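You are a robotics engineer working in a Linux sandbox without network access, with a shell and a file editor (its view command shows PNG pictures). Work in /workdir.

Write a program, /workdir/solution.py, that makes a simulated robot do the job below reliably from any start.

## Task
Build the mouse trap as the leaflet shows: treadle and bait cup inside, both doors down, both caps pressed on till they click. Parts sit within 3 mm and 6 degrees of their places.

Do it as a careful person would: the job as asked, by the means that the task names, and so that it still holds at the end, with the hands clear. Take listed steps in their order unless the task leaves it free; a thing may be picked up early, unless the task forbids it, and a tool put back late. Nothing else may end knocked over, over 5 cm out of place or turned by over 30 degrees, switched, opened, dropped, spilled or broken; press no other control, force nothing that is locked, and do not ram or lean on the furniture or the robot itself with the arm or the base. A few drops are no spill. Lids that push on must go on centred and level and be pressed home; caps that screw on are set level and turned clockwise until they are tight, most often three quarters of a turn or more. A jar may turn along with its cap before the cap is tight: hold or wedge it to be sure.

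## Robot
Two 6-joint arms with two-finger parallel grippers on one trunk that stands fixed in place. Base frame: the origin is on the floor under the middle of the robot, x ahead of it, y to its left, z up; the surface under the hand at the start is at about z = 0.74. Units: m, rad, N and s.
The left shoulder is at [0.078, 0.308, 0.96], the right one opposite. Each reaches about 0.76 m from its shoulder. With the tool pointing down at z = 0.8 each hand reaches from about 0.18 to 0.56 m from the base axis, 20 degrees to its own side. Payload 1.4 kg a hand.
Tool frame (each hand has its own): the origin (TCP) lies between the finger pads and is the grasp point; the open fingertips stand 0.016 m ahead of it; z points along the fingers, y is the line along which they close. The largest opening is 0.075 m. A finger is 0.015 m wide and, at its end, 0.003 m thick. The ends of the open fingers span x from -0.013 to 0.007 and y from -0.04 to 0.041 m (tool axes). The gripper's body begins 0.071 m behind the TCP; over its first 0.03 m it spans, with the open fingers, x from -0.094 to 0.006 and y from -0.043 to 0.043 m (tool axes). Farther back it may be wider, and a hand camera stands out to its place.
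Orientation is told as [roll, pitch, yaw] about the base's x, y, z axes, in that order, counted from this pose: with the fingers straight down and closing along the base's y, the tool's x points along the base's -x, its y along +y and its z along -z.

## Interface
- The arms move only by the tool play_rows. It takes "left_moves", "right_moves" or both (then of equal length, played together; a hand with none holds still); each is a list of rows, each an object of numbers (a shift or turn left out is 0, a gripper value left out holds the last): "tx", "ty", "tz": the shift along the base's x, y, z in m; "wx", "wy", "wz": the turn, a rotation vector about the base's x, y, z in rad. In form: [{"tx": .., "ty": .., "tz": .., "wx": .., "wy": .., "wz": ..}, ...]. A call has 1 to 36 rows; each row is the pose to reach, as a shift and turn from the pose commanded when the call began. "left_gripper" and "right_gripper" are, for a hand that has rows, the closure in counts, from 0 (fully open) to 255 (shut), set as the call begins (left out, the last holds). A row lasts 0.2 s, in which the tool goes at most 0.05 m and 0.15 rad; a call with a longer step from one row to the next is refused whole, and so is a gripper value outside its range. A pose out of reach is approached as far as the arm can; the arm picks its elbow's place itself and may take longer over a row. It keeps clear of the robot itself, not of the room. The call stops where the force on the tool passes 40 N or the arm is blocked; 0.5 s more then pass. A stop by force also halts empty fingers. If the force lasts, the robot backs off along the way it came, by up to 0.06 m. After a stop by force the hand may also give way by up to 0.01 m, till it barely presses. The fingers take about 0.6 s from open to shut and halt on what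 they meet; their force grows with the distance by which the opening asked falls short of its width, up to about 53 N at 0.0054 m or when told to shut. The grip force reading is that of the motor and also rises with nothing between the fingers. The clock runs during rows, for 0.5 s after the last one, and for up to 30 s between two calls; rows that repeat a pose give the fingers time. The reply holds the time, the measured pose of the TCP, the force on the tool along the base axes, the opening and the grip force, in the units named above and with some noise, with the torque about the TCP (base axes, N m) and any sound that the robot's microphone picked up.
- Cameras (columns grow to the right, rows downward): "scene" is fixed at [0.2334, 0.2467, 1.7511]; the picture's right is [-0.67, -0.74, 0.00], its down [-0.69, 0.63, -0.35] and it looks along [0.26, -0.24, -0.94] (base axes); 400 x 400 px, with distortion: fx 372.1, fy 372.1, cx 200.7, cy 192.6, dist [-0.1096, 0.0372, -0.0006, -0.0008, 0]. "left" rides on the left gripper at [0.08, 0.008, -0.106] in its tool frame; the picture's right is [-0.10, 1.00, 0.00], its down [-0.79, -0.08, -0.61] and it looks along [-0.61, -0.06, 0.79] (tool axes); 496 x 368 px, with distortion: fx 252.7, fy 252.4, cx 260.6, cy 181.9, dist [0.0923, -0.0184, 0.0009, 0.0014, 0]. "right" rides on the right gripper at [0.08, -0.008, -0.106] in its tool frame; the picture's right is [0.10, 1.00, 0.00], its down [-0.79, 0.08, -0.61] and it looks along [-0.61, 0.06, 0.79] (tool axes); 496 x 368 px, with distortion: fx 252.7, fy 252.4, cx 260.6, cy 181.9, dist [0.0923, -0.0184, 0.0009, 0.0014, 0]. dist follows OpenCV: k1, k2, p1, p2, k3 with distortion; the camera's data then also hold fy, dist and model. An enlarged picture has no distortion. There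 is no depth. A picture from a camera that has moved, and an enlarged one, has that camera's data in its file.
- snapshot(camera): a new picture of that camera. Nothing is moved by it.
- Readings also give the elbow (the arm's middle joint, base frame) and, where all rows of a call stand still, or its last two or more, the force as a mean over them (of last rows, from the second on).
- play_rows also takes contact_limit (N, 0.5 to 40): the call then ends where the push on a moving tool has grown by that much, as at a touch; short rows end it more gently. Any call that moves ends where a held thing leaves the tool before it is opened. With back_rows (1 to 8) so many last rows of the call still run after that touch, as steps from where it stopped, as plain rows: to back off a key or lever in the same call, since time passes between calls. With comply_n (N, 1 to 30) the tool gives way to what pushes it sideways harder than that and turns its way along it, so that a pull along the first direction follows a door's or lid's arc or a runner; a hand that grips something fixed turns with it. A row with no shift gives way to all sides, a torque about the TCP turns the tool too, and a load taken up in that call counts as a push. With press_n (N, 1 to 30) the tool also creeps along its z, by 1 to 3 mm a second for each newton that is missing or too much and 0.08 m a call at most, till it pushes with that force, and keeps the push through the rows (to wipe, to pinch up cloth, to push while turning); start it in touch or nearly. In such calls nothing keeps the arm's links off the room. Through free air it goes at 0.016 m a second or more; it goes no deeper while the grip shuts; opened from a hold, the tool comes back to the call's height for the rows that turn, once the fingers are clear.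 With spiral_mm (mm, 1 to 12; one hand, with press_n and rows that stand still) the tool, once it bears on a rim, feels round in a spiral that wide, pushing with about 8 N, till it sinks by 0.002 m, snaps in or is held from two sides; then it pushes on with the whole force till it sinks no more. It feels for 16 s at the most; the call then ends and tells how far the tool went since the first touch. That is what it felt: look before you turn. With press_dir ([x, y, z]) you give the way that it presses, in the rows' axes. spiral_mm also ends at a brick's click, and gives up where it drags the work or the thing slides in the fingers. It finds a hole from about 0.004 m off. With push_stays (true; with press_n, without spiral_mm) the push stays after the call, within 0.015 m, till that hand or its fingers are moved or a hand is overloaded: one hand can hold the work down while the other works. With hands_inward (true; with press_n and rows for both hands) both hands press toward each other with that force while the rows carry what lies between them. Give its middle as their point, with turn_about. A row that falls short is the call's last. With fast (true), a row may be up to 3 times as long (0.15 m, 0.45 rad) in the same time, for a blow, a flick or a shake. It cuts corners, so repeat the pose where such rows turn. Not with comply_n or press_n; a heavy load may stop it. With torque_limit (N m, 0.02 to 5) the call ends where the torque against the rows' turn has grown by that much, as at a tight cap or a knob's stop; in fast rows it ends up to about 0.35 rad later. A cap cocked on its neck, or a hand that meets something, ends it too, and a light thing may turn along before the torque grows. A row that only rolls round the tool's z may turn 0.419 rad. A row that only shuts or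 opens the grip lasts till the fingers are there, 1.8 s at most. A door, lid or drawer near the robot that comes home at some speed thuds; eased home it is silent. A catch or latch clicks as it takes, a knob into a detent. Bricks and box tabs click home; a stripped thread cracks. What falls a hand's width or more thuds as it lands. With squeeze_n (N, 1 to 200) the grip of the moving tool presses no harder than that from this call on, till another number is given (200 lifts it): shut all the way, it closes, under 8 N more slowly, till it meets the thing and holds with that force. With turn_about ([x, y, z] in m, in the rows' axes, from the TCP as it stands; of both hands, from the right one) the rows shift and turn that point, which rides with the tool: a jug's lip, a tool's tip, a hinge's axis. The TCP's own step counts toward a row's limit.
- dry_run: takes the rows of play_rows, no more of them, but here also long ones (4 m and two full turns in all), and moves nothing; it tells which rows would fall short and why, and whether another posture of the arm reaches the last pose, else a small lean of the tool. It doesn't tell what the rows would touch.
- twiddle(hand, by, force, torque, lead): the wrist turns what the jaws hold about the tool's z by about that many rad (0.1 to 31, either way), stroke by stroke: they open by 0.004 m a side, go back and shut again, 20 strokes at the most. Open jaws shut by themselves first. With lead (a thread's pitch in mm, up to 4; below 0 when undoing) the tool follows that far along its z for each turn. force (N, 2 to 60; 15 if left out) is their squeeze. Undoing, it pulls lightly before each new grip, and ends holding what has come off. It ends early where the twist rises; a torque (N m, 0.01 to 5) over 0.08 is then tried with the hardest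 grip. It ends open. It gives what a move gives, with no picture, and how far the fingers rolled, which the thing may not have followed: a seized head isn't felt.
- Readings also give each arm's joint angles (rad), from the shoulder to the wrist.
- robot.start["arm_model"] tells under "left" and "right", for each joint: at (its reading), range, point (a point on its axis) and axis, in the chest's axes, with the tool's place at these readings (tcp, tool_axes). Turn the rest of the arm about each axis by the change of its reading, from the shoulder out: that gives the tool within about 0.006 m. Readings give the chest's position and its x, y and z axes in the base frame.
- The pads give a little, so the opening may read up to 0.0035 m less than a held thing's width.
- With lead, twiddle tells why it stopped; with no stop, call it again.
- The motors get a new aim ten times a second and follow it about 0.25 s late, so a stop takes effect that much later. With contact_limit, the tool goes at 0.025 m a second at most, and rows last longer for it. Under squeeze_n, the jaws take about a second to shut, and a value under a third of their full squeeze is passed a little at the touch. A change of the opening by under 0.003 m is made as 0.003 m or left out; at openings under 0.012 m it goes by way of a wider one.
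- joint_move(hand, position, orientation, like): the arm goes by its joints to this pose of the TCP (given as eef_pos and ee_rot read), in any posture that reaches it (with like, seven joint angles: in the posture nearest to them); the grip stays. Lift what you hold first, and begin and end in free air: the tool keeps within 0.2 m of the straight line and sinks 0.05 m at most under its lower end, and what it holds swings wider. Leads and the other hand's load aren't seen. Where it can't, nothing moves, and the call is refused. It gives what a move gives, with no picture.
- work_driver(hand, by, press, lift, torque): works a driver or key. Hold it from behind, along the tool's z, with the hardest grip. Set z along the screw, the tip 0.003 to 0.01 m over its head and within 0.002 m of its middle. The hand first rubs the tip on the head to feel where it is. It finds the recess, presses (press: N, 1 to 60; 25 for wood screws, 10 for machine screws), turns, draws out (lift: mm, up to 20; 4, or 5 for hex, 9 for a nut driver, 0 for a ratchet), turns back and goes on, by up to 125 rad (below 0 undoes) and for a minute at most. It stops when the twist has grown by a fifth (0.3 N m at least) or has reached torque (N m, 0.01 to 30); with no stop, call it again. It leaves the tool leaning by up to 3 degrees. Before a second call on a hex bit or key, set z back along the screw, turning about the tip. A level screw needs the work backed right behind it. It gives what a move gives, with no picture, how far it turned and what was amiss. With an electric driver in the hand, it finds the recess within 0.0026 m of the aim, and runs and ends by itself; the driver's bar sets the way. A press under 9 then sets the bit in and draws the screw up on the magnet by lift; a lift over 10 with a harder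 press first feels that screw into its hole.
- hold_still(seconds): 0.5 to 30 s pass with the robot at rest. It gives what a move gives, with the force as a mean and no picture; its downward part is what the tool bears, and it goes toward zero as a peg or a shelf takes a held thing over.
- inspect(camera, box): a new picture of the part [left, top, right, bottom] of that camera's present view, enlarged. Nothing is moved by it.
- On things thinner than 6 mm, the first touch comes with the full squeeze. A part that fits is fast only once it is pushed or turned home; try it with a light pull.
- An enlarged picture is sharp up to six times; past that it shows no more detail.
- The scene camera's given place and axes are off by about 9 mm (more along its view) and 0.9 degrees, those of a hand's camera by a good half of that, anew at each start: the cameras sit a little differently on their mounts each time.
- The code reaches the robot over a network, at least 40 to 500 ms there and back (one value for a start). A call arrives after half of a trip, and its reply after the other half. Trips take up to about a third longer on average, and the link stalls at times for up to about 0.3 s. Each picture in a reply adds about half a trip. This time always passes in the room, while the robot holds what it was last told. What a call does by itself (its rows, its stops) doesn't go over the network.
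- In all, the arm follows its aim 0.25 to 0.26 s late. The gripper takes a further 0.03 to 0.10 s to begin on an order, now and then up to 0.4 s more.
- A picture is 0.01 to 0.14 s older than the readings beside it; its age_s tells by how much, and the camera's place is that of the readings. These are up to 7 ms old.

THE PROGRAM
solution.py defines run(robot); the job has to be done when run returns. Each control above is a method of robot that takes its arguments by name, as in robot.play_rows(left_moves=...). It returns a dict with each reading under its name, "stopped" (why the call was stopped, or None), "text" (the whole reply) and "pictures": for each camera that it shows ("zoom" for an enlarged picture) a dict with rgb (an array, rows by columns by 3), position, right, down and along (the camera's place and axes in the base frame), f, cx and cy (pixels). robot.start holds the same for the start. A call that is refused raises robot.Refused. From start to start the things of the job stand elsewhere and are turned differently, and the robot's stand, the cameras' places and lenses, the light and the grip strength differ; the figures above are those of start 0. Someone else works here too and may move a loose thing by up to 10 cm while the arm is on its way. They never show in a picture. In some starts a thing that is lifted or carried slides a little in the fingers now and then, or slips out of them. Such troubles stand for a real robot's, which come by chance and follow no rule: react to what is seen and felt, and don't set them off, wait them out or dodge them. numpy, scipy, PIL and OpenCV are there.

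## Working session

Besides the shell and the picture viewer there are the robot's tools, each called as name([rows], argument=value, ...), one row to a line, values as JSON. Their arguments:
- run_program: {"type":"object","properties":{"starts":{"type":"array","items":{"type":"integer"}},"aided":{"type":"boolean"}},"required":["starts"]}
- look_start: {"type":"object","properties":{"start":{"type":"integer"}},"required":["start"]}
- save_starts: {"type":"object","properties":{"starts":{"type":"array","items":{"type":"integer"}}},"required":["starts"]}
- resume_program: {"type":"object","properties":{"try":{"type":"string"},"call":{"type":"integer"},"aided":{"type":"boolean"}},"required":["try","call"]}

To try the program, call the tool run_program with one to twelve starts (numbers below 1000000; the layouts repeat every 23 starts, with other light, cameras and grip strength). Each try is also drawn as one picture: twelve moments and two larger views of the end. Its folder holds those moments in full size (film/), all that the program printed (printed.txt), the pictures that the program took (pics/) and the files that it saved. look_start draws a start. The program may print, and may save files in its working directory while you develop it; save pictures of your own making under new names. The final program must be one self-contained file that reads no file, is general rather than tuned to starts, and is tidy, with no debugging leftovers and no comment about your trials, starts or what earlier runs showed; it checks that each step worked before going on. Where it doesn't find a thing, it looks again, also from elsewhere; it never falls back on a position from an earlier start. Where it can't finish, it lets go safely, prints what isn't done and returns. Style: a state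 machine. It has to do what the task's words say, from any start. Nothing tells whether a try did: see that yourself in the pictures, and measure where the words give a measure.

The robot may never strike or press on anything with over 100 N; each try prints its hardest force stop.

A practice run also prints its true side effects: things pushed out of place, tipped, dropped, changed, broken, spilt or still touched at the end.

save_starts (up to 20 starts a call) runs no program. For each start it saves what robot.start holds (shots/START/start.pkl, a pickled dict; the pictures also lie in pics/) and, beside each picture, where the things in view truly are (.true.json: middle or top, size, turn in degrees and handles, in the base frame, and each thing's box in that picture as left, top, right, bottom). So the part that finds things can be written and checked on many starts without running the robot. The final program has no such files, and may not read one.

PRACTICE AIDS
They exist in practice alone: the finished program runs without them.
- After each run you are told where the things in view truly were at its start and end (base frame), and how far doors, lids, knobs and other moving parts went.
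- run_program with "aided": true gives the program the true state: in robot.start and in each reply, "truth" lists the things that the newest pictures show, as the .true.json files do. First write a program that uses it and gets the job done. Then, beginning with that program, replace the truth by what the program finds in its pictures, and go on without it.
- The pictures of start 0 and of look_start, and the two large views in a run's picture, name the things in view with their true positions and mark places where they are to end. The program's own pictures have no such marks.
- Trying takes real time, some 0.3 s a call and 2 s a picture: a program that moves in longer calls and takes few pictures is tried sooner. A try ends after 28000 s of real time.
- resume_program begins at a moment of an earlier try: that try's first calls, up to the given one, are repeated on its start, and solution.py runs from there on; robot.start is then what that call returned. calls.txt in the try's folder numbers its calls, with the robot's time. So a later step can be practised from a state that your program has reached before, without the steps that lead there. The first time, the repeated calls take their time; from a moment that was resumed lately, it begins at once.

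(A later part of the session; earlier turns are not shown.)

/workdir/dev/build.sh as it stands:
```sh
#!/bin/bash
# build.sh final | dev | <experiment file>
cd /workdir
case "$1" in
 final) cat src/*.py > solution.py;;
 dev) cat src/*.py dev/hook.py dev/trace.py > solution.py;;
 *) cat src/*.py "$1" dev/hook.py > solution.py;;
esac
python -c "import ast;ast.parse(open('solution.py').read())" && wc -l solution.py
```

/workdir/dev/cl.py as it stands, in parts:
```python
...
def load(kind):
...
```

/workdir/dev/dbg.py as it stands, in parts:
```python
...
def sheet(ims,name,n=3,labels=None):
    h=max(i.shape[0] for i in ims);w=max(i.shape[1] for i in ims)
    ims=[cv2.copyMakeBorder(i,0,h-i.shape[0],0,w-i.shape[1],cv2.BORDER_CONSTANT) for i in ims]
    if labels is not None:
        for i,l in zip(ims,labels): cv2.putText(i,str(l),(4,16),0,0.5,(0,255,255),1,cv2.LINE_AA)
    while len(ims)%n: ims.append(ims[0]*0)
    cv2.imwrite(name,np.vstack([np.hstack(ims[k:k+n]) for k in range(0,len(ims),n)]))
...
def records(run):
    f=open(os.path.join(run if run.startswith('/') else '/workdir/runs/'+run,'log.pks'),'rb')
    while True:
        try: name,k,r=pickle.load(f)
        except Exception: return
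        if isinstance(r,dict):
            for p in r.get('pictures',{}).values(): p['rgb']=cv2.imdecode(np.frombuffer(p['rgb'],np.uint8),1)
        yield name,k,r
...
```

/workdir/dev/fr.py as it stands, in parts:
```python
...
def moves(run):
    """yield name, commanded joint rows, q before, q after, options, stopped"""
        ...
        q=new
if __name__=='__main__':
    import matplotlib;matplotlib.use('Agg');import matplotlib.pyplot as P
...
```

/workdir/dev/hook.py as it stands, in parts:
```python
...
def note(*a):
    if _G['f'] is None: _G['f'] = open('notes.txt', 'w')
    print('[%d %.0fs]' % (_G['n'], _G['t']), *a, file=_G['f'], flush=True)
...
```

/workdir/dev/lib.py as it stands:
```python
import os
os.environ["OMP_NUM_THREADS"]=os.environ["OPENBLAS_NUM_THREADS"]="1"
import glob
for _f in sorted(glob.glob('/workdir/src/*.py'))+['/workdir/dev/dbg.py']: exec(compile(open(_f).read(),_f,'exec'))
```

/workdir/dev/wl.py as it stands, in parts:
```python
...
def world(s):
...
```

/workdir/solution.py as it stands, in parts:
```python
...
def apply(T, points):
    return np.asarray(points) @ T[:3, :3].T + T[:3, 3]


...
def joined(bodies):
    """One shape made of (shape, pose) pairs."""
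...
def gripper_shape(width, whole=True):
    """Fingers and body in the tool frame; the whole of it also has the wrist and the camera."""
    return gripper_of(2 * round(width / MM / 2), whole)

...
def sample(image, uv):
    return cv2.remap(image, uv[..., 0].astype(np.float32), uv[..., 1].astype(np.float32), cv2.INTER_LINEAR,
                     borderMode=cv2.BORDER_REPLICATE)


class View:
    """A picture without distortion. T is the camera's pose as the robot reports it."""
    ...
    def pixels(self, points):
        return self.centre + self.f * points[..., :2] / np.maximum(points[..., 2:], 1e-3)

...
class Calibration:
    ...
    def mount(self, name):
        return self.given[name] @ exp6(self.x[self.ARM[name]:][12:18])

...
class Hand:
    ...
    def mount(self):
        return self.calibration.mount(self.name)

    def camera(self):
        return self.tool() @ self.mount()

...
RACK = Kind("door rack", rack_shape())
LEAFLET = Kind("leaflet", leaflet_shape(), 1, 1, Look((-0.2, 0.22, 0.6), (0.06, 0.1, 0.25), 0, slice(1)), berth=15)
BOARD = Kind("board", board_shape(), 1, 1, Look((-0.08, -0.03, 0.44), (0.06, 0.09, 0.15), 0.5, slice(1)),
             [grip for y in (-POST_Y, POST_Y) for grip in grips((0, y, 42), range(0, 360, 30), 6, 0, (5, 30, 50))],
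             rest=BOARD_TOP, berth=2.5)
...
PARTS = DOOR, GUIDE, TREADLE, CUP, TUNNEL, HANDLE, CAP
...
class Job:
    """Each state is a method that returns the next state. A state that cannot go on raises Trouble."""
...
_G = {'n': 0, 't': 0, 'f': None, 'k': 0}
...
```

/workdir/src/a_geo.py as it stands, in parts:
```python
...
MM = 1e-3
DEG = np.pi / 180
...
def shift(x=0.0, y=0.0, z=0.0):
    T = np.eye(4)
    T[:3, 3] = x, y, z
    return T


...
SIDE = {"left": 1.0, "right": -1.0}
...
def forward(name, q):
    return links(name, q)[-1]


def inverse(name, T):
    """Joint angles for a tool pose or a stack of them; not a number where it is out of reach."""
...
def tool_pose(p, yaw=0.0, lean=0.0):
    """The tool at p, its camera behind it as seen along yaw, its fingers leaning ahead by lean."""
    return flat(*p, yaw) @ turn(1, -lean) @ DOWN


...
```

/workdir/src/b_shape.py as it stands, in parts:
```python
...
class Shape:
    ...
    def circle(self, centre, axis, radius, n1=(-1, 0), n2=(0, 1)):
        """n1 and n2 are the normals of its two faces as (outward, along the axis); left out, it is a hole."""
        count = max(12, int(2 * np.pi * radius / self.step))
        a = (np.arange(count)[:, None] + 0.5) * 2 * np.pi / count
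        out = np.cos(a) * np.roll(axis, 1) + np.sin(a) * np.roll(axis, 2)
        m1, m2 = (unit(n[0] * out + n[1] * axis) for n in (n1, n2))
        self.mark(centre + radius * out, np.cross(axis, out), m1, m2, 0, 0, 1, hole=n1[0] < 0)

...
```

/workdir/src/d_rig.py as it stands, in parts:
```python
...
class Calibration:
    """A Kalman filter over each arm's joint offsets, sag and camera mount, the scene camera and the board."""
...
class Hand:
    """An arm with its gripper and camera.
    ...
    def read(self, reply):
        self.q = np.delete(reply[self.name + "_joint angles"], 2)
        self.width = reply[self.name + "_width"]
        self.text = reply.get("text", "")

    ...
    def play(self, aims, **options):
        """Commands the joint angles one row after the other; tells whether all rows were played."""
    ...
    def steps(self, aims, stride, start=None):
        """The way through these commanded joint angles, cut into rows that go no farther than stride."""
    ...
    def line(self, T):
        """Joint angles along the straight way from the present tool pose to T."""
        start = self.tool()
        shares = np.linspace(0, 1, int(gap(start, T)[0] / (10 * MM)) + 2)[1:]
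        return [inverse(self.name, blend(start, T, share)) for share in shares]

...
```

```bash
cd /workdir && python - <<'E'
s=open('dev/fr.py').read()
s=s[:s.index("if __name__")]+'''def scatter(x,y,c,xl,yl,title,size=(250,200)):
    im=np.full((size[1],size[0],3),255,np.uint8);fx=lambda v:int((v-xl[0])/(xl[1]-xl[0])*size[0]);fy=lambda v:int((yl[1]-v)/(yl[1]-yl[0])*size[1])
    for v in range(int(xl[0]),int(xl[1])+1): cv2.line(im,(fx(v),0),(fx(v),size[1]),(150,)*3 if v==0 else (225,)*3)
    for v in range(int(yl[0]),int(yl[1])+1,10): cv2.line(im,(0,fy(v)),(size[0],fy(v)),(150,)*3 if v==0 else (225,)*3)
    for a,b,k in zip(x,y,c): cv2.circle(im,(fx(a),fy(b)),2,cv2.applyColorMap(np.uint8([[np.clip(k*255,0,255)]]),cv2.COLORMAP_JET)[0,0].tolist(),-1)
    cv2.putText(im,title,(4,14),0,0.45,(0,0,0));cv2.rectangle(im,(0,0),(size[0]-1,size[1]-1),(0,0,0));return im
def friction(runs):
    ims=[]
    for run in runs:
      M=list(moves(run))
      for h in SIDE:
        for j in range(6):
            pts=[]
            for n,rows,q0,q1,o,st,r in M:
                if n!=h or st or 'contact_limit' in o or 'squeeze_n' in o: continue
                d=np.diff(rows[:,j]);s=np.sign(d[-1]);k=len(d)-1
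                while k>0 and np.sign(d[k-1])==s: k-=1
                pts.append((s*np.log10(1+abs(d[k:].sum())*1e3),(rows[-1,j]-q1[j])*1e3,abs(d[-1])*1e3))
            pts=np.array(pts);ims.append(scatter(pts[:,0],pts[:,1],np.log10(pts[:,2]+0.5)/2,(-3.2,3.2),(-30,30),'%s j%d'%(h,j)))
    sheet(ims,'/workdir/dev/o.png',6)
if sys.argv[0].endswith('fr.py'): friction(sys.argv[1:])
'''
open('dev/fr.py','w').write(s)
E
python dev/fr.py 014_start33 012_start23
```

```text
(no output)
```

View /workdir/dev/o.png

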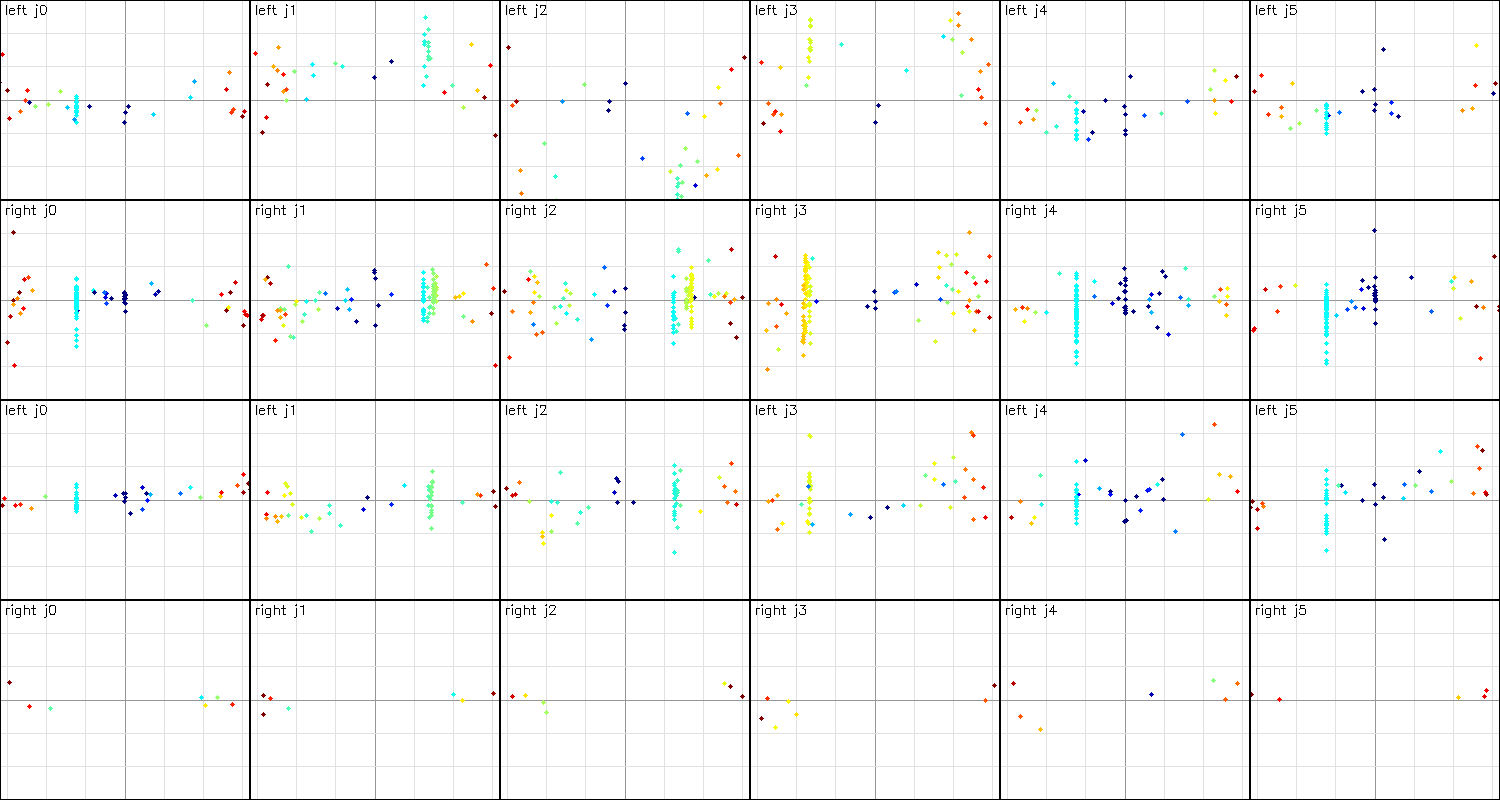

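```bash
cd /workdir && cat > /tmp/f2.py <<'E'
exec(open('/workdir/dev/fr.py').read())
M=list(moves('014_start33'));np.set_printoptions(precision=1,floatmode='fixed')
for n,rows,q0,q1,o,st,r in M:
    if 410<r['time']<426 or 500<r['time']<521 or 586<r['time']<604:
        print('%.1f'%r['time'],len(rows),'daim',(rows[-1]-rows[0])*1e3,'dq',(q1-q0)*1e3,'lag',(rows[-1]-q1)*1e3)
print(r['text'])
for n,rows,q0,q1,o,st,r in M:
    if 418<r['time']<421: print((rows-rows[-1])*1e3);print(r['text'])
E
python /tmp/f2.py; sed -n 1,200p dev/x3.py | head -50
```

```text
411.9 10 daim [  6.3  43.6  28.4 -75.1  13.7   5.5] dq [ 13.0  41.0  26.0 -77.0  24.0   7.0] lag [ -4.0  -1.9   3.0  -6.1 -12.5   1.8]
414.4 6 daim [ -5.5  26.3  39.3 -74.6  -9.8   0.6] dq [ -9.0  27.0  36.0 -73.0 -14.0   6.0] lag [-0.5 -2.7  6.3 -7.7 -8.3 -3.7]
417.1 7 daim [ 5.6 -2.8  5.0 -7.5  4.8 -8.0] dq [  5.0  -5.0  14.0 -14.0   0.0 -11.0] lag [ 0.1 -0.4 -2.6 -1.2 -3.4 -0.6]
419.8 7 daim [ -2.9   4.7 -13.2  16.0   2.4   7.4] dq [ -7.0   5.0 -14.0  17.0   2.0   2.0] lag [ 4.2 -0.7 -1.8 -2.1 -3.0  4.8]
422.5 7 daim [  6.3  -4.6   9.2 -13.8   3.7   0.5] dq [16.0 -5.0  4.0 -6.0 10.0  9.0] lag [-5.5 -0.3  3.3 -9.9 -9.3 -3.8]
424.9 6 daim [-12.2   6.4  -8.2  10.0 -10.7  -2.2] dq [-7.0  7.0 -5.0  5.0 -1.0 -2.0] lag [-10.7  -0.9   0.1  -5.0 -19.0  -4.0]
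502.9 10 daim [-27.0  14.0  50.2 -56.1 -39.8 -30.3] dq [-28.0  19.0  40.0 -44.0 -30.0 -18.0] lag [ 6.3 -3.1  6.3 -7.9 -3.9  0.6]
505.5 6 daim [ 22.3  39.8  11.2 -14.2  25.4  -2.6] dq [ 30.0  43.0  14.0 -24.0  27.0   4.0] lag [-1.4 -6.3  3.5  1.9 -5.5 -6.0]
508.3 7 daim [-2.6  2.8 -9.7 18.8  4.7  2.9] dq [ -5.0  -3.0 -11.0  30.0  -2.0  -2.0] lag [ 0.9 -0.5  4.8 -9.3  1.2 -1.0]
511.0 6 daim [ 12.7  -8.6  14.3 -20.6  22.7  28.9] dq [ 12.0  -9.0  19.0 -28.0  24.0  30.0] lag [ 1.6 -0.0  0.1 -1.9 -0.1 -2.2]
513.9 7 daim [ 14.9  12.9 -21.0  17.2  25.1 -28.2] dq [ 19.0   9.0 -19.0  17.0  25.0 -28.0] lag [-2.5  3.8 -1.9 -1.7 -0.1 -2.4]
516.7 7 daim [-48.0 -38.1  54.8 -54.3 -76.2  -2.1] dq [-52.0 -31.0  49.0 -49.0 -72.0  -5.0] lag [ 1.5 -3.2  3.9 -7.0 -4.2  0.5]
520.2 7 daim [ 3.7 -7.6  7.4 -5.9 -7.1  2.8] dq [  7.0 -11.0   5.0  -3.0  -7.0   6.0] lag [-1.8  0.2  6.2 -9.9 -4.3 -2.7]
588.1 7 daim [-51.8 -50.8  86.7 -90.6 -85.9   5.5] dq [-51.0 -49.0  82.0 -89.0 -82.0   9.0] lag [ 0.1 -3.6  3.0 12.5 -2.9 -8.0]
591.6 7 daim [ 15.2  25.7 -39.0  44.7  27.2  20.4] dq [ 14.0  26.0 -37.0  47.0  27.0  19.0] lag [ 1.3 -3.9  1.0 10.2 -2.6 -6.6]
594.5 7 daim [ 11.6 -18.4  16.2 -20.0  19.8  17.3] dq [ 14.0 -19.0  10.0 -16.0  22.0  19.0] lag [-1.2 -3.3  7.2  6.2 -4.8 -8.3]
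597.3 7 daim [ 20.6  18.5 -20.6  11.9  34.3 -31.2] dq [ 23.0  18.0 -15.0   7.0  39.0 -29.0] lag [ -3.6  -2.7   1.6  11.1  -9.4 -10.5]
600.1 7 daim [-47.3   4.3   2.4   6.8 -82.5  -9.1] dq [-47.0   6.0  -2.0  13.0 -86.0  -9.0] lag [ -3.9  -4.4   6.0   4.9  -6.0 -10.6]
602.9 7 daim [ -4.6 -48.1  55.8 -60.8  -7.6  -0.4] dq [ -9.0 -47.0  52.0 -62.0 -10.0  -4.0] lag [ 0.4 -5.5  9.8  6.0 -3.6 -7.0]
time: 636.8
left_eef_pos: [0.1934, 0.4159, 1.0087]
left_ee_rot: [0.01, -0.321, 0.683]
left_ft_force: [0.1, 0.9, -0.2]
left_mean force: [0.01, 0.06, -0.03]
left_wrist_torque: [-0.01, 0.04, 0.0]
left_width: 0.0261
left_finger_force: 0.0
left_joint angles: [-0.705, -0.483, 0.0, 2.066, 1.237, 1.574, -0.021]
left_elbow: [-0.0181, 0.2329, 1.194]
right_eef_pos: [0.2149, -0.4321, 0.8502]
right_ee_rot: [-0.014, -0.426, -2.302]
right_ft_force: [0.1, -0.5, 0.3]
right_mean force: [0.27, -0.19, 0.01]
right_wrist_torque: [-0.03, 0.01, 0.0]
right_width: 0.0505
right_finger_force: 59.8
right_joint angles: [-0.569, -0.08, 0.0, 2.431, 0.878, 1.988, 1.754]
right_elbow: [0.059, -0.2989, 1.223]
right joints allow a turn about the tool's z of: [0.175, -4.189]
chest position: [-0.0, 0.0001, 0.9599]
chest axes: [[1.0, 0.0, 0.0], [0.0, 1.0, 0.0], [0.0, 0.0, 1.0]]
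[[  2.9  -4.7  13.2 -16.0  -2.4  -7.4]
 [  9.5 -17.7 -11.7  25.6   6.8   4.3]
 [ 16.0 -30.6 -36.6  67.2  16.0  16.0]
 [ 16.0 -30.6 -36.6  67.2  16.0  16.0]
 [ 10.7 -20.4 -24.4  44.8  10.7  10.7]
 [  5.3 -10.2 -12.2  22.4   5.3   5.3]
 [  0.0   0.0   0.0   0.0   0.0   0.0]]
time: 419.8
left_eef_pos: [0.1933, 0.4162, 1.0089]
left_ee_rot: [0.01, -0.323, 0.684]
left_ft_force: [0.0, 0.6, -0.7]
left_wrist_torque: [-0.03, -0.04, 0.0]
left_width: 0.0261
left_finger_force: 0.1
left_joint angles: [-0.707, -0.485, 0.0, 2.066, 1.237, 1.574, -0.023]
left_elbow: [-0.0181, 0.2329, 1.194]
right_eef_pos: [0.403, -0.1914, 0.8891]
right_ee_rot: [-0.047, -0.656, 0.42]
right_ft_force: [0.3, 0.5, 0.5]
right_wrist_torque: [-0.02, 0.0, -0.04]
right_width: 0.0551
right_finger_force: 59.6
right_joint angles: [0.307, 0.017, 0.0, 2.279, 0.188, 1.55, -0.089]
right_elbow: [0.0829, -0.2931, 1.2239]
right joints allow a turn about the tool's z of: [2.269, -1.92]
chest position: [-0.0, 0.0001, 0.9599]
chest axes: [[1.0, 0.0, 0.0], [0.0, 1.0, 0.0], [0.0, 0.0, 1.0]]

BOARD=board_shape()
def see_fingers(h,first):
    cal=h.calibration;view=h.picture([150,110,370,274]);shape=finger_outline(h.width)
    ex=cal.expect(lambda:inv(h.mount()));T=ex[0]
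    if first: T=glided(view,shape,T,slide(view,shape,T,50)[0],Z)
    m=fit([view],shape,T,np.linalg.inv(ex[2]),widths=(8,5,3,2,1.2,1) if first else (3,2,1.2,1),mean=ex[0])
    cal.absorb(ex,m)
def see_board(h,learn=True,tag=''):
    cal=h.calibration;v=h.picture([90,20,430,270])
    ex=cal.expect(lambda:inv(h.camera())@cal.board(),h.name)
    scr=[(gripper_shape(h.width,False),inv(h.mount()),2*MM)]
    off,sc=slide(v,BOARD,ex[0],120,scr,3.0)
    m=fit([v],BOARD,swung(v,BOARD,ex[0],off),np.linalg.inv(ex[2]) if learn else belief(30,10),scr,(12,10,8,6,4,2.5,1.5,1,0.8),ex[0])
    qt=inverse(h.name,cal.board()@inv(m.T)@inv(h.mount()))
    if learn and m.quality>0.5: cal.absorb(ex,m)
    note(tag,'q %.2f'%m.quality,mmdeg(inv(ex[0])@m.T),'dq',np.round((qt-h.joints())*1e3,1),'lag',np.round((h.q-h.aim)*1e3))
    return cal.board()@inv(m.T)@inv(h.mount())
def go(h,T,stride=0.035,**k):
    return h.play(h.steps([h.reading(inverse(h.name,T))],stride),**k)
def run(robot):
    cal=Calibration(np.eye(4));eye=np.array(robot.start['pictures']['scene']['position'])
    P=np.array([(x,y,0.74) for x in np.arange(0.25,0.72,0.03) for y in np.arange(-0.45,0.55,0.03)]);d=unit(P-eye)
    H={n:Hand(robot,n,cal) for n in SIDE}
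    for n,h in H.items():
        qs=np.array([[a,-0.5,2.1,1.25,1.57,0] for a in ((0,0.5,1.0) if n=='left' else (0,0.5))])
        hid=[(np.linalg.norm(np.cross(balls(n,q)[:,None]-eye,d),axis=2)<RADII[:,None]).any(0).sum() for q in qs]
        h.park=qs[np.argmin(hid)];note(n,hid);h.play(h.steps([h.park],0.035))
    robot.snapshot(camera='scene')
    for y in (0,125,250):
        for x in (0,125,250): robot.inspect(camera='scene',box=[x,y,x+150,y+150])
    for n,h in H.items():
        s=SIDE[n];go(h,tool_pose((0.3,0.17*s,0.97),-0.3*s,0.25));robot.snapshot(camera=n);h.picture([0,0,496,368]);h.picture([90,20,430,270]);h.play(h.steps([h.park],0.035))
```

```bash
cd /workdir && cat > dev/x5.py <<'E'

def run(robot):
    cal=Calibration(np.eye(4));h=Hand(robot,'right',cal)
    T0=tool_pose((0.42,-0.15,0.93),0.3,0.4)
    h.play(h.steps([inverse('right',T0)],0.03))
    def err(T=T0):
        M=forward('right',h.q);return np.r_[(M[:3,3]-T[:3,3])/MM,Rotation.from_matrix(M[:3,:3]@T[:3,:3].T).as_rotvec()/DEG]
    def block(tag,f,n=8):
        E=[]
        for k in range(n): f(k);E.append(err())
        E=np.array(E);note(tag,'mean',E.mean(0).round(2),'sd',E.std(0).round(2));note('   xyz',' '.join('(%.1f %.1f %.1f)'%tuple(e[:3]) for e in E))
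    q0=inverse('right',T0);at=lambda x=0,y=0,z=0:inverse('right',shift(x*MM,y*MM,z*MM)@T0)
    block('hold',lambda k:h.read(robot.hold_still(seconds=1.0)))
    block('still rows',lambda k:h.play([q0]*3))
    up=3*(q0-at(z=-5));back=np.where(np.abs(up)>0.016,up,np.where(up<-0.003,-0.016,0.016))
    block('settle',lambda k:h.play([q0+back/2]+[q0+back*j/3 for j in (3,3,2,1,0)]))
    block('settle+still',lambda k:h.play([q0+back/2]+[q0+back*j/3 for j in (3,3,2,1,0,0,0,0,0,0)]))
    block('slow',lambda k:h.play([q0+back/2]+[q0+back*j/12 for j in [12]+list(range(12,-1,-1))]))
    block('down 10',lambda k:h.play([at(z=z) for z in (5,10,10,7,4,2,0)]))
    block('down 3',lambda k:h.play([at(z=z) for z in (3,3,2,1,0)]))
    block('down 10 contact',lambda k:h.play([at(z=z) for z in (5,10,10,7,4,2,0)],contact_limit=20))
    def two(k): h.play([at(z=z) for z in (5,10)]);h.play([at(z=z) for z in (7,4,2,0)])
    block('two calls',two)
    for ax in 'xyz':
        E=[]
        for k in list(range(1,9))+list(range(7,-1,-1)):
            h.play([at(**{ax:0.5*k})]*2);E.append(err()[:3])
        note('steps',ax,' '.join('(%.1f %.1f %.1f)'%tuple(e) for e in E))
    note(h.text)
E
dev/build.sh dev/x5.py
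```

```text
2144 solution.py
```

run_program(starts=[33], aided=true)

```text
start 33: the program ran to its end; ended at 208 s after 129 calls; force stops 0; side effects: none; picture: runs/015_start33/film.png
truly, at the start (base frame, m): trap board middle [0.422, -0.182, 0.784], turned 20.0 degrees; trap treadle middle [0.295, -0.086, 0.754], turned 25.0 degrees; bait cup middle [0.491, -0.011, 0.752], turned -111.0 degrees; mesh tunnel middle [0.603, -0.071, 0.77], turned -6.0 degrees; carrying handle middle [0.426, -0.362, 0.759], turned 139.0 degrees; door guide middle [0.653, 0.074, 0.779], turned -149.0 degrees; drop door middle [0.254, -0.397, 0.797], turned -135.0 degrees; door guide middle [0.536, 0.071, 0.779], turned -117.0 degrees; drop door middle [0.214, -0.436, 0.797], turned -135.0 degrees; push cap middle [0.175, -0.27, 0.748], turned -105.0 degrees; push cap middle [0.254, -0.14, 0.748], turned -11.0 degrees; mouse trap leaflet middle [0.632, -0.344, 0.873], turned -135.0 degrees
truly, at the end (base frame, m): trap board middle [0.422, -0.182, 0.784], turned 20.0 degrees; trap treadle middle [0.295, -0.086, 0.754], turned 25.0 degrees; bait cup middle [0.491, -0.011, 0.752], turned -111.0 degrees; mesh tunnel middle [0.603, -0.071, 0.77], turned -6.0 degrees; carrying handle middle [0.426, -0.362, 0.759], turned 139.0 degrees; door guide middle [0.653, 0.074, 0.779], turned -149.0 degrees; drop door middle [0.254, -0.397, 0.797], turned -135.0 degrees; door guide middle [0.536, 0.071, 0.779], turned -117.0 degrees; drop door middle [0.214, -0.436, 0.797], turned -135.0 degrees; push cap middle [0.175, -0.27, 0.748], turned -105.0 degrees; push cap middle [0.254, -0.14, 0.748], turned -11.0 degrees; mouse trap leaflet middle [0.632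, -0.344, 0.873], turned -135.0 degrees
calls 129 cpu 1
```

```bash
cd /workdir && head -24 runs/015_start33/notes.txt | cut -c1-330
```

```text
[9 16s] hold mean [-0.82  1.87  0.57  0.09  0.2   0.3 ] sd [0.26 0.11 0.3  0.02 0.05 0.  ]
[9 16s]    xyz (-0.6 2.0 0.9) (-0.6 2.0 0.9) (-0.6 2.0 0.9) (-0.6 2.0 0.9) (-1.1 1.8 0.3) (-1.1 1.8 0.3) (-1.1 1.8 0.3) (-1.1 1.8 0.3)
[17 26s] still rows mean [-1.08  1.76  0.27  0.07  0.25  0.3 ] sd [0. 0. 0. 0. 0. 0.]
[17 26s]    xyz (-1.1 1.8 0.3) (-1.1 1.8 0.3) (-1.1 1.8 0.3) (-1.1 1.8 0.3) (-1.1 1.8 0.3) (-1.1 1.8 0.3) (-1.1 1.8 0.3) (-1.1 1.8 0.3)
[25 40s] settle mean [-0.44 -0.6   0.48  0.07 -0.07 -0.22] sd [0.45 0.49 0.73 0.1  0.17 0.1 ]
[25 40s]    xyz (-0.2 -0.2 0.9) (-0.1 0.4 0.3) (-1.1 -0.5 -0.7) (-1.0 -0.8 -0.5) (0.1 -1.1 1.6) (-0.7 -0.5 1.0) (0.1 -1.4 0.4) (-0.6 -0.7 0.8)
[33 63s] settle+still mean [-0.92 -0.42  0.38 -0.17 -0.08 -0.32] sd [0.71 0.57 0.31 0.06 0.1  0.07]
[33 63s]    xyz (-1.3 0.0 0.2) (-1.6 -1.6 -0.2) (0.2 -0.3 0.3) (-0.9 -0.7 1.0) (-0.1 -0.9 0.4) (-2.1 0.1 0.6) (-0.4 -0.2 0.4) (-1.1 0.2 0.3)
[41 92s] slow mean [-0.41 -0.15  0.85 -0.17 -0.11 -0.37] sd [0.72 0.4  1.   0.05 0.1  0.05]
[41 92s]    xyz (0.1 -0.3 -0.1) (0.3 0.2 0.7) (-0.4 -0.1 0.9) (-0.1 -0.0 0.5) (-0.7 -0.2 0.8) (-1.3 0.1 0.3) (-1.7 0.3 0.4) (0.4 -1.1 3.4)
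[49 108s] down 10 mean [-0.59 -0.78  0.7  -0.21 -0.12 -0.29] sd [0.59 0.84 0.68 0.04 0.06 0.12]
[49 108s]    xyz (-0.4 -1.5 0.3) (-1.6 -1.1 -0.1) (0.3 -0.8 -0.1) (0.2 -1.3 0.9) (-1.1 -0.6 0.2) (-0.7 -1.2 1.7) (-0.7 -1.2 1.0) (-0.8 1.3 1.6)
[57 122s] down 3 mean [-0.79 -0.78  0.46 -0.21 -0.03 -0.33] sd [0.44 0.38 0.41 0.03 0.07 0.06]
[57 122s]    xyz (-0.8 -1.2 0.2) (-0.3 -0.2 0.9) (-1.4 -0.6 -0.3) (-0.1 -0.9 0.4) (-0.8 -0.4 0.3) (-0.7 -1.2 1.0) (-1.5 -0.6 0.9) (-0.8 -1.2 0.2)
[65 138s] down 10 contact mean [-0.63 -0.83  0.54 -0.19 -0.1  -0.32] sd [0.27 0.39 0.53 0.03 0.07 0.05]
[65 138s]    xyz (-0.6 -1.1 0.5) (-1.0 -0.5 1.0) (-0.7 -1.2 0.7) (-0.4 -0.2 0.4) (-1.0 -0.4 -0.2) (-0.1 -0.9 -0.2) (-0.6 -1.2 1.5) (-0.6 -1.2 0.5)
[81 158s] two calls mean [-0.31 -0.77  0.67 -0.2  -0.15 -0.24] sd [0.54 0.33 0.6  0.02 0.05 0.06]
[81 158s]    xyz (0.4 -0.8 0.3) (-0.9 -0.5 -0.2) (0.8 -0.6 0.0) (-0.5 -0.3 0.8) (-0.4 -1.1 1.0) (-0.5 -1.2 1.0) (-0.6 -1.2 0.5) (-0.7 -0.4 1.8)
[97 175s] steps x (-0.7 -0.4 1.0) (-0.3 -0.2 1.1) (0.1 -0.9 0.9) (1.4 -0.4 0.4) (1.7 -0.2 0.7) (2.3 -0.4 0.5) (3.3 0.0 1.4) (3.2 -0.0 -0.1) (3.5 0.1 0.2) (2.5 0.1 -0.7) (1.8 -0.2 -0.4) (1.1 -0.9 -1.8) (0.3 -0.8 -0.8) (0.3 -0.8 -0.8) (0.3 -0.8 -0.8) (-0.2 -1.0 -0.7)
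[113 191s] steps y (-0.2 -1.0 -0.7) (-0.5 0.6 0.1) (-0.5 0.6 0.1) (-0.8 1.4 0.1) (0.2 1.8 0.6) (0.7 2.5 -0.0) (0.2 3.2 0.4) (0.2 3.2 0.4) (0.2 3.2 0.4) (-0.5 2.0 -0.0) (-0.5 2.0 -0.0) (-0.5 2.0 -0.0) (-0.9 1.5 -0.6) (-0.9 1.5 -0.6) (-0.9 1.5 -0.6) (-1.4 0.4 -1.4)
[129 208s] steps z (-0.4 -0.1 0.2) (-0.4 -0.1 0.4) (0.2 0.1 1.0) (0.2 0.1 1.5) (0.1 0.1 2.2) (0.1 0.1 2.2) (-0.0 0.0 2.9) (-0.8 0.6 2.8) (-0.2 0.8 3.4) (-0.2 0.8 3.4) (-0.8 0.6 2.8) (-0.3 -0.1 2.6) (-0.8 -0.3 2.0) (-0.8 -0.3 2.0) (-1.2 -0.5 0.9) (-1.2 -0.5 0.9)
[129 208s] time: 207.7
left_eef_pos: [0.3076, 0.3004, 1.0236]
left_ee_rot: [0.002, -0.002, -0.003]
```

```bash
cd /workdir && cat > dev/x5.py <<'E'

def run(robot):
    cal=Calibration(np.eye(4));h=Hand(robot,'right',cal)
    T0=tool_pose((0.42,-0.15,0.93),0.3,0.4)
    rd=h.read
    def read(r): rd(r);h.p=np.array(r['right_eef_pos'])
    h.read=read
    h.play(h.steps([inverse('right',T0)],0.03))
    at=lambda x=0,y=0,z=0:inverse('right',shift(x*MM,y*MM,z*MM)@T0)
    err=lambda z=0:(h.p-T0[:3,3])/MM-[0,0,z]
    def report(tag,E):
        E=np.array(E);note(tag,'mean',E.mean(0).round(2).tolist(),'sd',E.std(0).round(2).tolist())
        C=np.corrcoef(E.reshape(len(E),-1).T);note('   corr with first',[np.diag(C[:3,3*k:3*k+3]).round(2).tolist() for k in range(1,E.shape[1])])
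    N=20;E=[]
    for k in range(N):
        h.play([at(z=z) for z in (5,10,10,7,4,2,0)]);a=err()
        h.play([at(z=z) for z in (-2,-4)],contact_limit=20);b=err(-4)
        h.play([at(z=z) for z in (-5,)],contact_limit=20);c=err(-5)
        h.play([at(z=z) for z in (-10,-15,-20,-25)],contact_limit=20);E.append([a,b,c,err(-25)])
    report('plain',E);m=np.array(E)[:,0].mean(0);E=[];ns=[]
    for k in range(N):
        h.play([at(z=z) for z in (5,10,10,7,4,2,0)]);o=np.zeros(3)
        for n in range(6):
            e=(err(o[2])-m)*[1,1,0]
            if np.linalg.norm(e)<0.3: break
            o-=0.6*e+[0,0,0.3];h.play([at(*o)])
        ns.append(n);a=err(o[2])
        h.play([at(o[0],o[1],o[2]+z) for z in (-2,-4)],contact_limit=20);E.append([a,err(o[2]-4)])
    report('nudge %s'%ns,E);E=[]
    for k in range(N):
        h.play([at(z=z) for z in (5,10,10,7,4,2,0)]);a=err();e=[a]
        for z in (-1,-2,-3,-4): h.play([at(z=z)]);e.append(err(z))
        E.append(e)
    report('1mm steps',E)
E
dev/build.sh dev/x5.py
```

```text
2149 solution.py
```

run_program(starts=[33,23], aided=true)

```text
start 33: the program ran to its end; ended at 350 s after 306 calls; force stops 0; side effects: none; picture: runs/016_start33/film.png
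truly, at the start (base frame, m): trap board middle [0.422, -0.182, 0.784], turned 20.0 degrees; trap treadle middle [0.295, -0.086, 0.754], turned 25.0 degrees; bait cup middle [0.491, -0.011, 0.752], turned -111.0 degrees; mesh tunnel middle [0.603, -0.071, 0.77], turned -6.0 degrees; carrying handle middle [0.426, -0.362, 0.759], turned 139.0 degrees; door guide middle [0.653, 0.074, 0.779], turned -149.0 degrees; drop door middle [0.254, -0.397, 0.797], turned -135.0 degrees; door guide middle [0.536, 0.071, 0.779], turned -117.0 degrees; drop door middle [0.214, -0.436, 0.797], turned -135.0 degrees; push cap middle [0.175, -0.27, 0.748], turned -105.0 degrees; push cap middle [0.254, -0.14, 0.748], turned -11.0 degrees; mouse trap leaflet middle [0.632, -0.344, 0.873], turned -135.0 degrees
truly, at the end (base frame, m): trap board middle [0.422, -0.182, 0.784], turned 20.0 degrees; trap treadle middle [0.295, -0.086, 0.754], turned 25.0 degrees; bait cup middle [0.491, -0.011, 0.752], turned -111.0 degrees; mesh tunnel middle [0.603, -0.071, 0.77], turned -6.0 degrees; carrying handle middle [0.426, -0.362, 0.759], turned 139.0 degrees; door guide middle [0.653, 0.074, 0.779], turned -149.0 degrees; drop door middle [0.254, -0.397, 0.797], turned -135.0 degrees; door guide middle [0.536, 0.071, 0.779], turned -117.0 degrees; drop door middle [0.214, -0.436, 0.797], turned -135.0 degrees; push cap middle [0.175, -0.27, 0.748], turned -105.0 degrees; push cap middle [0.254, -0.14, 0.748], turned -11.0 degrees; mouse trap leaflet middle [0.632, -0.344, 0.873], turned -135.0 degrees
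calls 306 cpu 1

start 23: the program ran to its end; ended at 336 s after 259 calls; force stops 0; side effects: none; picture: runs/016_start23/film.png
truly, at the start (base frame, m): trap board middle [0.526, 0.098, 0.784], turned -89.0 degrees; trap treadle middle [0.38, 0.027, 0.754], turned 2.0 degrees; bait cup middle [0.473, -0.074, 0.752], turned -75.0 degrees; mesh tunnel middle [0.565, 0.332, 0.77], turned -70.0 degrees; carrying handle middle [0.429, -0.288, 0.759], turned -121.0 degrees; door guide middle [0.406, 0.372, 0.779], turned -74.0 degrees; drop door middle [0.56, -0.201, 0.797], turned -90.0 degrees; door guide middle [0.43, 0.273, 0.779], turned -104.0 degrees; drop door middle [0.56, -0.257, 0.797], turned -90.0 degrees; push cap middle [0.522, -0.134, 0.748], turned 14.0 degrees; push cap middle [0.564, -0.081, 0.748], turned 81.0 degrees
truly, at the end (base frame, m): trap board middle [0.526, 0.098, 0.784], turned -89.0 degrees; trap treadle middle [0.38, 0.027, 0.754], turned 2.0 degrees; bait cup middle [0.473, -0.074, 0.752], turned -75.0 degrees; mesh tunnel middle [0.565, 0.332, 0.77], turned -70.0 degrees; carrying handle middle [0.429, -0.288, 0.759], turned -121.0 degrees; door guide middle [0.406, 0.372, 0.779], turned -74.0 degrees; drop door middle [0.56, -0.201, 0.797], turned -90.0 degrees; door guide middle [0.43, 0.273, 0.779], turned -104.0 degrees; drop door middle [0.56, -0.257, 0.797], turned -90.0 degrees; push cap middle [0.522, -0.134, 0.748], turned 14.0 degrees; push cap middle [0.564, -0.081, 0.748], turned 81.0 degrees; mouse trap leaflet middle [0.731, 0.099, 0.873], turned -91.0 degrees
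calls 259 cpu 1
```

```bash
cd /workdir && cat runs/016_start*/notes.txt | cut -c1-330
```

```text
[81 117s] plain mean [[-0.41, -0.55, 1.06], [-0.25, -0.56, 1.09], [-0.26, -0.64, 1.07], [-0.22, -0.55, 1.21]] sd [[0.32, 0.33, 0.32], [0.29, 0.23, 0.42], [0.31, 0.19, 0.32], [0.34, 0.25, 0.29]]
[81 117s]    corr with first [[0.34, 0.4, 0.5], [0.56, 0.41, 0.37], [-0.14, -0.35, -0.05]]
[159 218s] nudge [1, 1, 0, 5, 0, 0, 1, 0, 2, 0, 1, 0, 1, 0, 3, 5, 0, 5, 5, 5] mean [[-0.4, -0.58, 0.64], [-0.17, -0.5, 1.17]] sd [[0.11, 0.2, 0.37], [0.35, 0.38, 0.36]]
[159 218s]    corr with first [[0.22, -0.11, 0.2]]
[259 336s] 1mm steps mean [[-0.8, -0.37, 1.01], [-0.79, -0.52, 0.97], [-0.8, -0.43, 0.83], [-0.76, -0.43, 0.87], [-0.74, -0.42, 0.98]] sd [[0.25, 0.36, 0.37], [0.36, 0.28, 0.34], [0.34, 0.28, 0.33], [0.32, 0.27, 0.38], [0.27, 0.32, 0.36]]
[259 336s]    corr with first [[0.29, 0.2, 0.03], [-0.02, -0.23, 0.01], [0.25, 0.32, 0.32], [-0.04, -0.09, -0.07]]
[81 110s] plain mean [[-0.54, -0.54, 0.66], [-0.31, -0.57, 0.72], [-0.41, -0.66, 0.61], [-0.62, -0.39, 0.84]] sd [[0.52, 0.62, 0.65], [0.72, 0.54, 0.52], [0.65, 0.45, 0.47], [0.54, 0.55, 0.59]]
[81 110s]    corr with first [[0.48, 0.28, 0.29], [0.62, 0.36, 0.08], [0.08, -0.02, -0.11]]
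[206 242s] nudge [5, 0, 5, 2, 5, 5, 5, 0, 5, 3, 3, 1, 5, 5, 5, 0, 5, 5, 5, 5] mean [[-0.41, -0.54, 0.18], [-0.25, -0.36, 0.69]] sd [[0.37, 0.28, 0.61], [0.63, 0.48, 0.5]]
[206 242s]    corr with first [[0.27, 0.29, 0.33]]
[306 350s] 1mm steps mean [[-0.26, -0.52, 0.41], [-0.13, -0.56, 0.48], [0.02, -0.59, 0.37], [-0.04, -0.38, 0.52], [-0.07, -0.53, 0.46]] sd [[0.67, 0.42, 0.57], [0.77, 0.49, 0.47], [0.6, 0.38, 0.45], [0.4, 0.35, 0.45], [0.43, 0.45, 0.69]]
[306 350s]    corr with first [[0.74, 0.69, 0.13], [0.68, 0.57, 0.23], [0.49, 0.3, 0.35], [0.47, 0.32, 0.32]]
```

```bash
cd /workdir && cat > /tmp/v.py <<'E'
exec(open('/workdir/dev/lib.py').read())
R=list(records('014_start33'))
ims=[]
for n,box in ((321,(110,80,390,360)),(317,(90,70,390,368))):
    for k in (n,):
        p=R[k][2]['pictures']['zoom'];im=p['rgb'][::-1,::-1,::-1];print(p['f'],im.shape)
        ims.append(cv2.resize(np.clip(im[box[1]:box[3],box[0]:box[2]]*1.3,0,255).astype(np.uint8),None,fx=2.6,fy=2.6,interpolation=cv2.INTER_CUBIC))
sheet(ims,'/workdir/dev/o.png',2)
E
python /tmp/v.py
```

```text
323.1 (369, 496, 3)
403.1 (369, 496, 3)
```

View /workdir/dev/o.png

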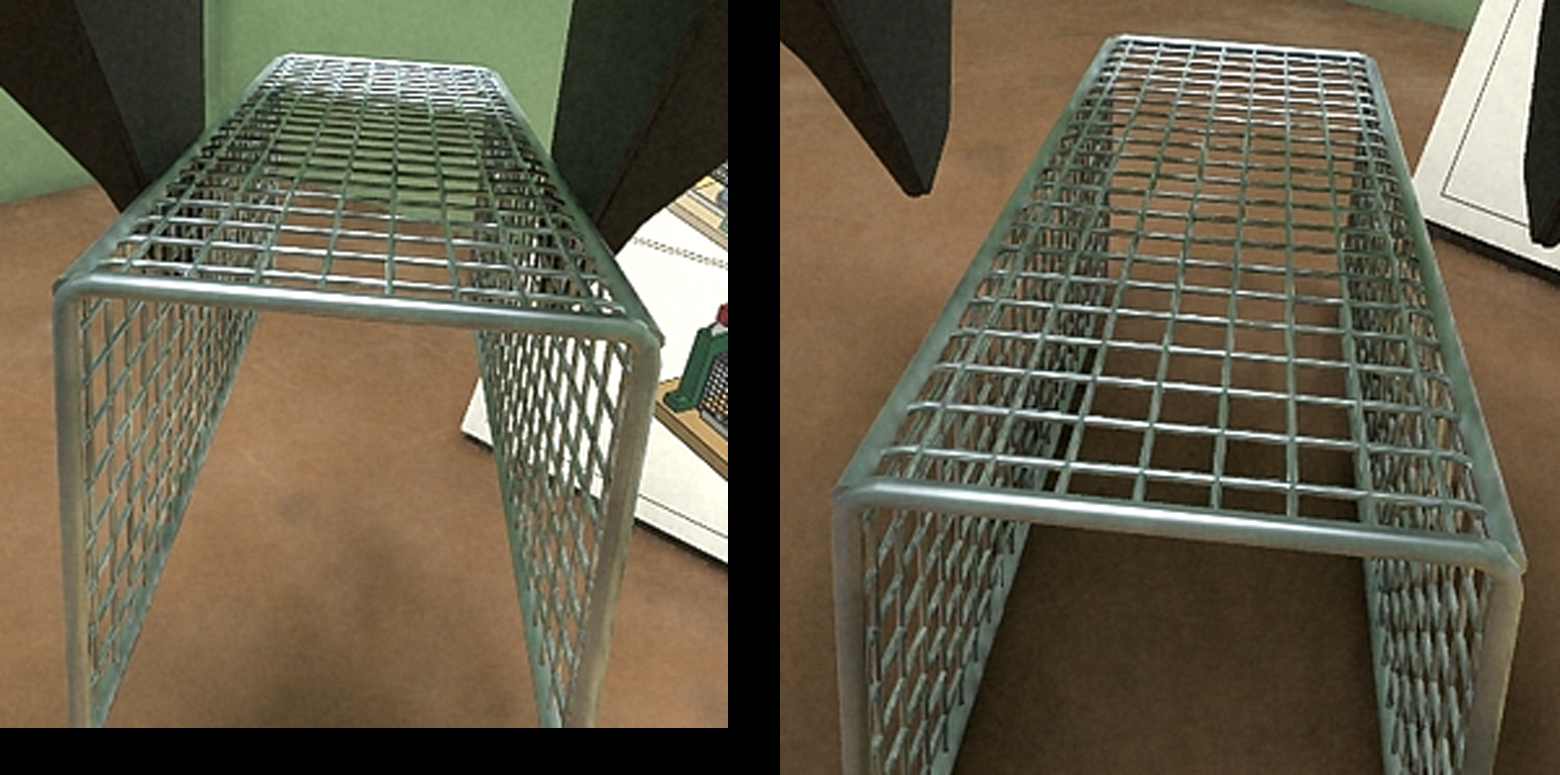

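```bash
cd /workdir && cat > dev/rp.py <<'E'
"""replay: python dev/rp.py RUN  -> RUN/fits.pkl with the inputs of every traced fit"""
import os,sys,pickle,glob
os.environ["OMP_NUM_THREADS"]=os.environ["OPENBLAS_NUM_THREADS"]="1"
_run_dir=sorted(glob.glob('/workdir/runs/*'+sys.argv[1]))[-1]
os.makedirs('/tmp/rp',exist_ok=True);os.chdir('/tmp/rp')
exec(compile(open(_run_dir+'/solution.py').read(),_run_dir+'/solution.py','exec'))
def _records():
    f=open(_run_dir+'/log.pks','rb')
    while True:
        try: name,k,r=pickle.load(f)
        except Exception: return
        if isinstance(r,dict):
            for p in r.get('pictures',{}).values(): p['rgb']=cv2.imdecode(np.frombuffer(p['rgb'],np.uint8),1)
        yield name,k,r
class _End(BaseException): pass
class Replay:
    class Refused(Exception): pass
    def __init__(s): s.it=_records();s.start=next(s.it)[2];s.truth=s.start.get('truth')
    def __getattr__(s,name):
        def call(**k):
            rec=next(s.it,None)
            if rec is None or rec[0]!=name or _G['n']>=_last: raise _End
            _G['n']+=1;r=rec[2]
            if isinstance(r,str): raise s.Refused(r)
            if r.get('truth'): s.truth=r['truth']
            if 'time' in r: _G['t']=r['time']
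            return r
        return call
_last=int(sys.argv[2]) if len(sys.argv)>2 else 1e9
_out=[];_shot0=_shot;_job=[]
_init=Job.__init__
def _i(s,r): _job.append(s);_init(s,r)
Job.__init__=_i
def _shot(tag):
    r=_shot0(tag);m=_G.get('last');j=_job[0]
    if m is not None and tag in('held','loose','built'):
        views,shape,screens,mean=m.dbg;h=j.pick.hand
        kind=[k.name for k in PARTS if k.shape is shape]
        def ref(s):
            for k in PARTS+(BOARD,RACK,LEAFLET):
                if k.shape is s: return k.name
            return ('built',[(seat.kind.name,T) for seat,T in j.world.built.items()]) if hasattr(s,'points') else ('gripper',h.width)
        v=views[0]
        _out.append(dict(k=_G['k'],n=_G['n'],tag=tag,kind=kind[0] if kind else '',png=cv2.imencode('.png',v.rgb)[1].tobytes(),f=v.f,centre=v.centre,T=m.T,mean=mean,camera=h.camera(),mount=h.mount(),screens=[(ref(s),T,g) for s,T,g in screens],q=m.quality,run=_run_dir))
    return r
try: run(Replay())
except _End: print('ended at',_G['n'])
pickle.dump(_out,open(_run_dir+'/fits.pkl','wb'));print(len(_out))
E
cat >> dev/dbg.py <<'E'
def fits(run,kind=None,tag=None):
    K={k.name:k for k in PARTS+(BOARD,LEAFLET,RACK)};out=[];cache={}
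    for f in sorted(glob.glob('/workdir/runs/*'+run+'/fits.pkl')):
      for d in pickle.load(open(f,'rb')):
        if kind and d['kind']!=kind or tag and d['tag'] not in tag: continue
        d['view']=View(dict(rgb=cv2.imdecode(np.frombuffer(d['png'],np.uint8),1),f=d['f'],cx=d['centre'][0]+.5,cy=d['centre'][1]+.5,right=X,down=Y,along=Z,position=X));d['views']=[d['view']]
        def sh(r):
            if isinstance(r,str): return K[r].shape
            if r[0]=='gripper': return gripper_shape(r[1],False)
            key=(f,len(r[1]))
            if key not in cache: cache[key]=joined([(BOARD.shape,np.eye(4))]+[(K[n].shape,T) for n,T in r[1]])
            return cache[key]
        d['screens']=[(sh(r),T,g) for r,T,g in d['screens']];out.append(d)
    return out
E
time python dev/rp.py 014_start33
cat > /tmp/t3.py <<'E'
exec(open('/workdir/dev/lib.py').read())
D=fits('014_start33','tunnel');print([(d['k'],d['tag']) for d in D])
ims=[]
for d in D:
    if d['k'] in (123,124,126,127,132):
        x,y=np.meshgrid(np.arange(-78,78,0.11),np.arange(-32,32,0.25));P=np.dstack([x,y,np.full(x.shape,59.2)])*MM
        im=sample(d['view'].rgb,d['view'].pixels(apply(d['T'],P)))[:,:,::-1].copy()
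        for v in (-68.7,0,68.7): cv2.line(im,(int((v+78)/.11),0),(int((v+78)/.11),20),(255,0,255))
        for v in (-26.7,0,26.7): cv2.line(im,(0,int((v+32)/.25)),(30,int((v+32)/.25)),(255,0,255))
        ims.append(np.clip(im*1.3,0,255).astype(np.uint8))
sheet(ims[:4],'/workdir/dev/o.png',1)
E
python /tmp/t3.py
```

```text
grasp: the fingers do not hold the door as they should
Not built in: door, handle, cap, cap
calls 533 cpu 102
134
[(123, 'loose'), (124, 'loose'), (125, 'loose'), (126, 'loose'), (127, 'held'), (129, 'held'), (130, 'held'), (132, 'held'), (134, 'held'), (136, 'held'), (138, 'held'), (140, 'held'), (142, 'held'), (144, 'held'), (146, 'held'), (148, 'held'), (150, 'held'), (152, 'held'), (154, 'held'), (156, 'held'), (158, 'held'), (160, 'held'), (162, 'held'), (164, 'held'), (166, 'held'), (168, 'held'), (171, 'built')]
real	1m42.038s
user	1m41.236s
sys	0m1.960s
```

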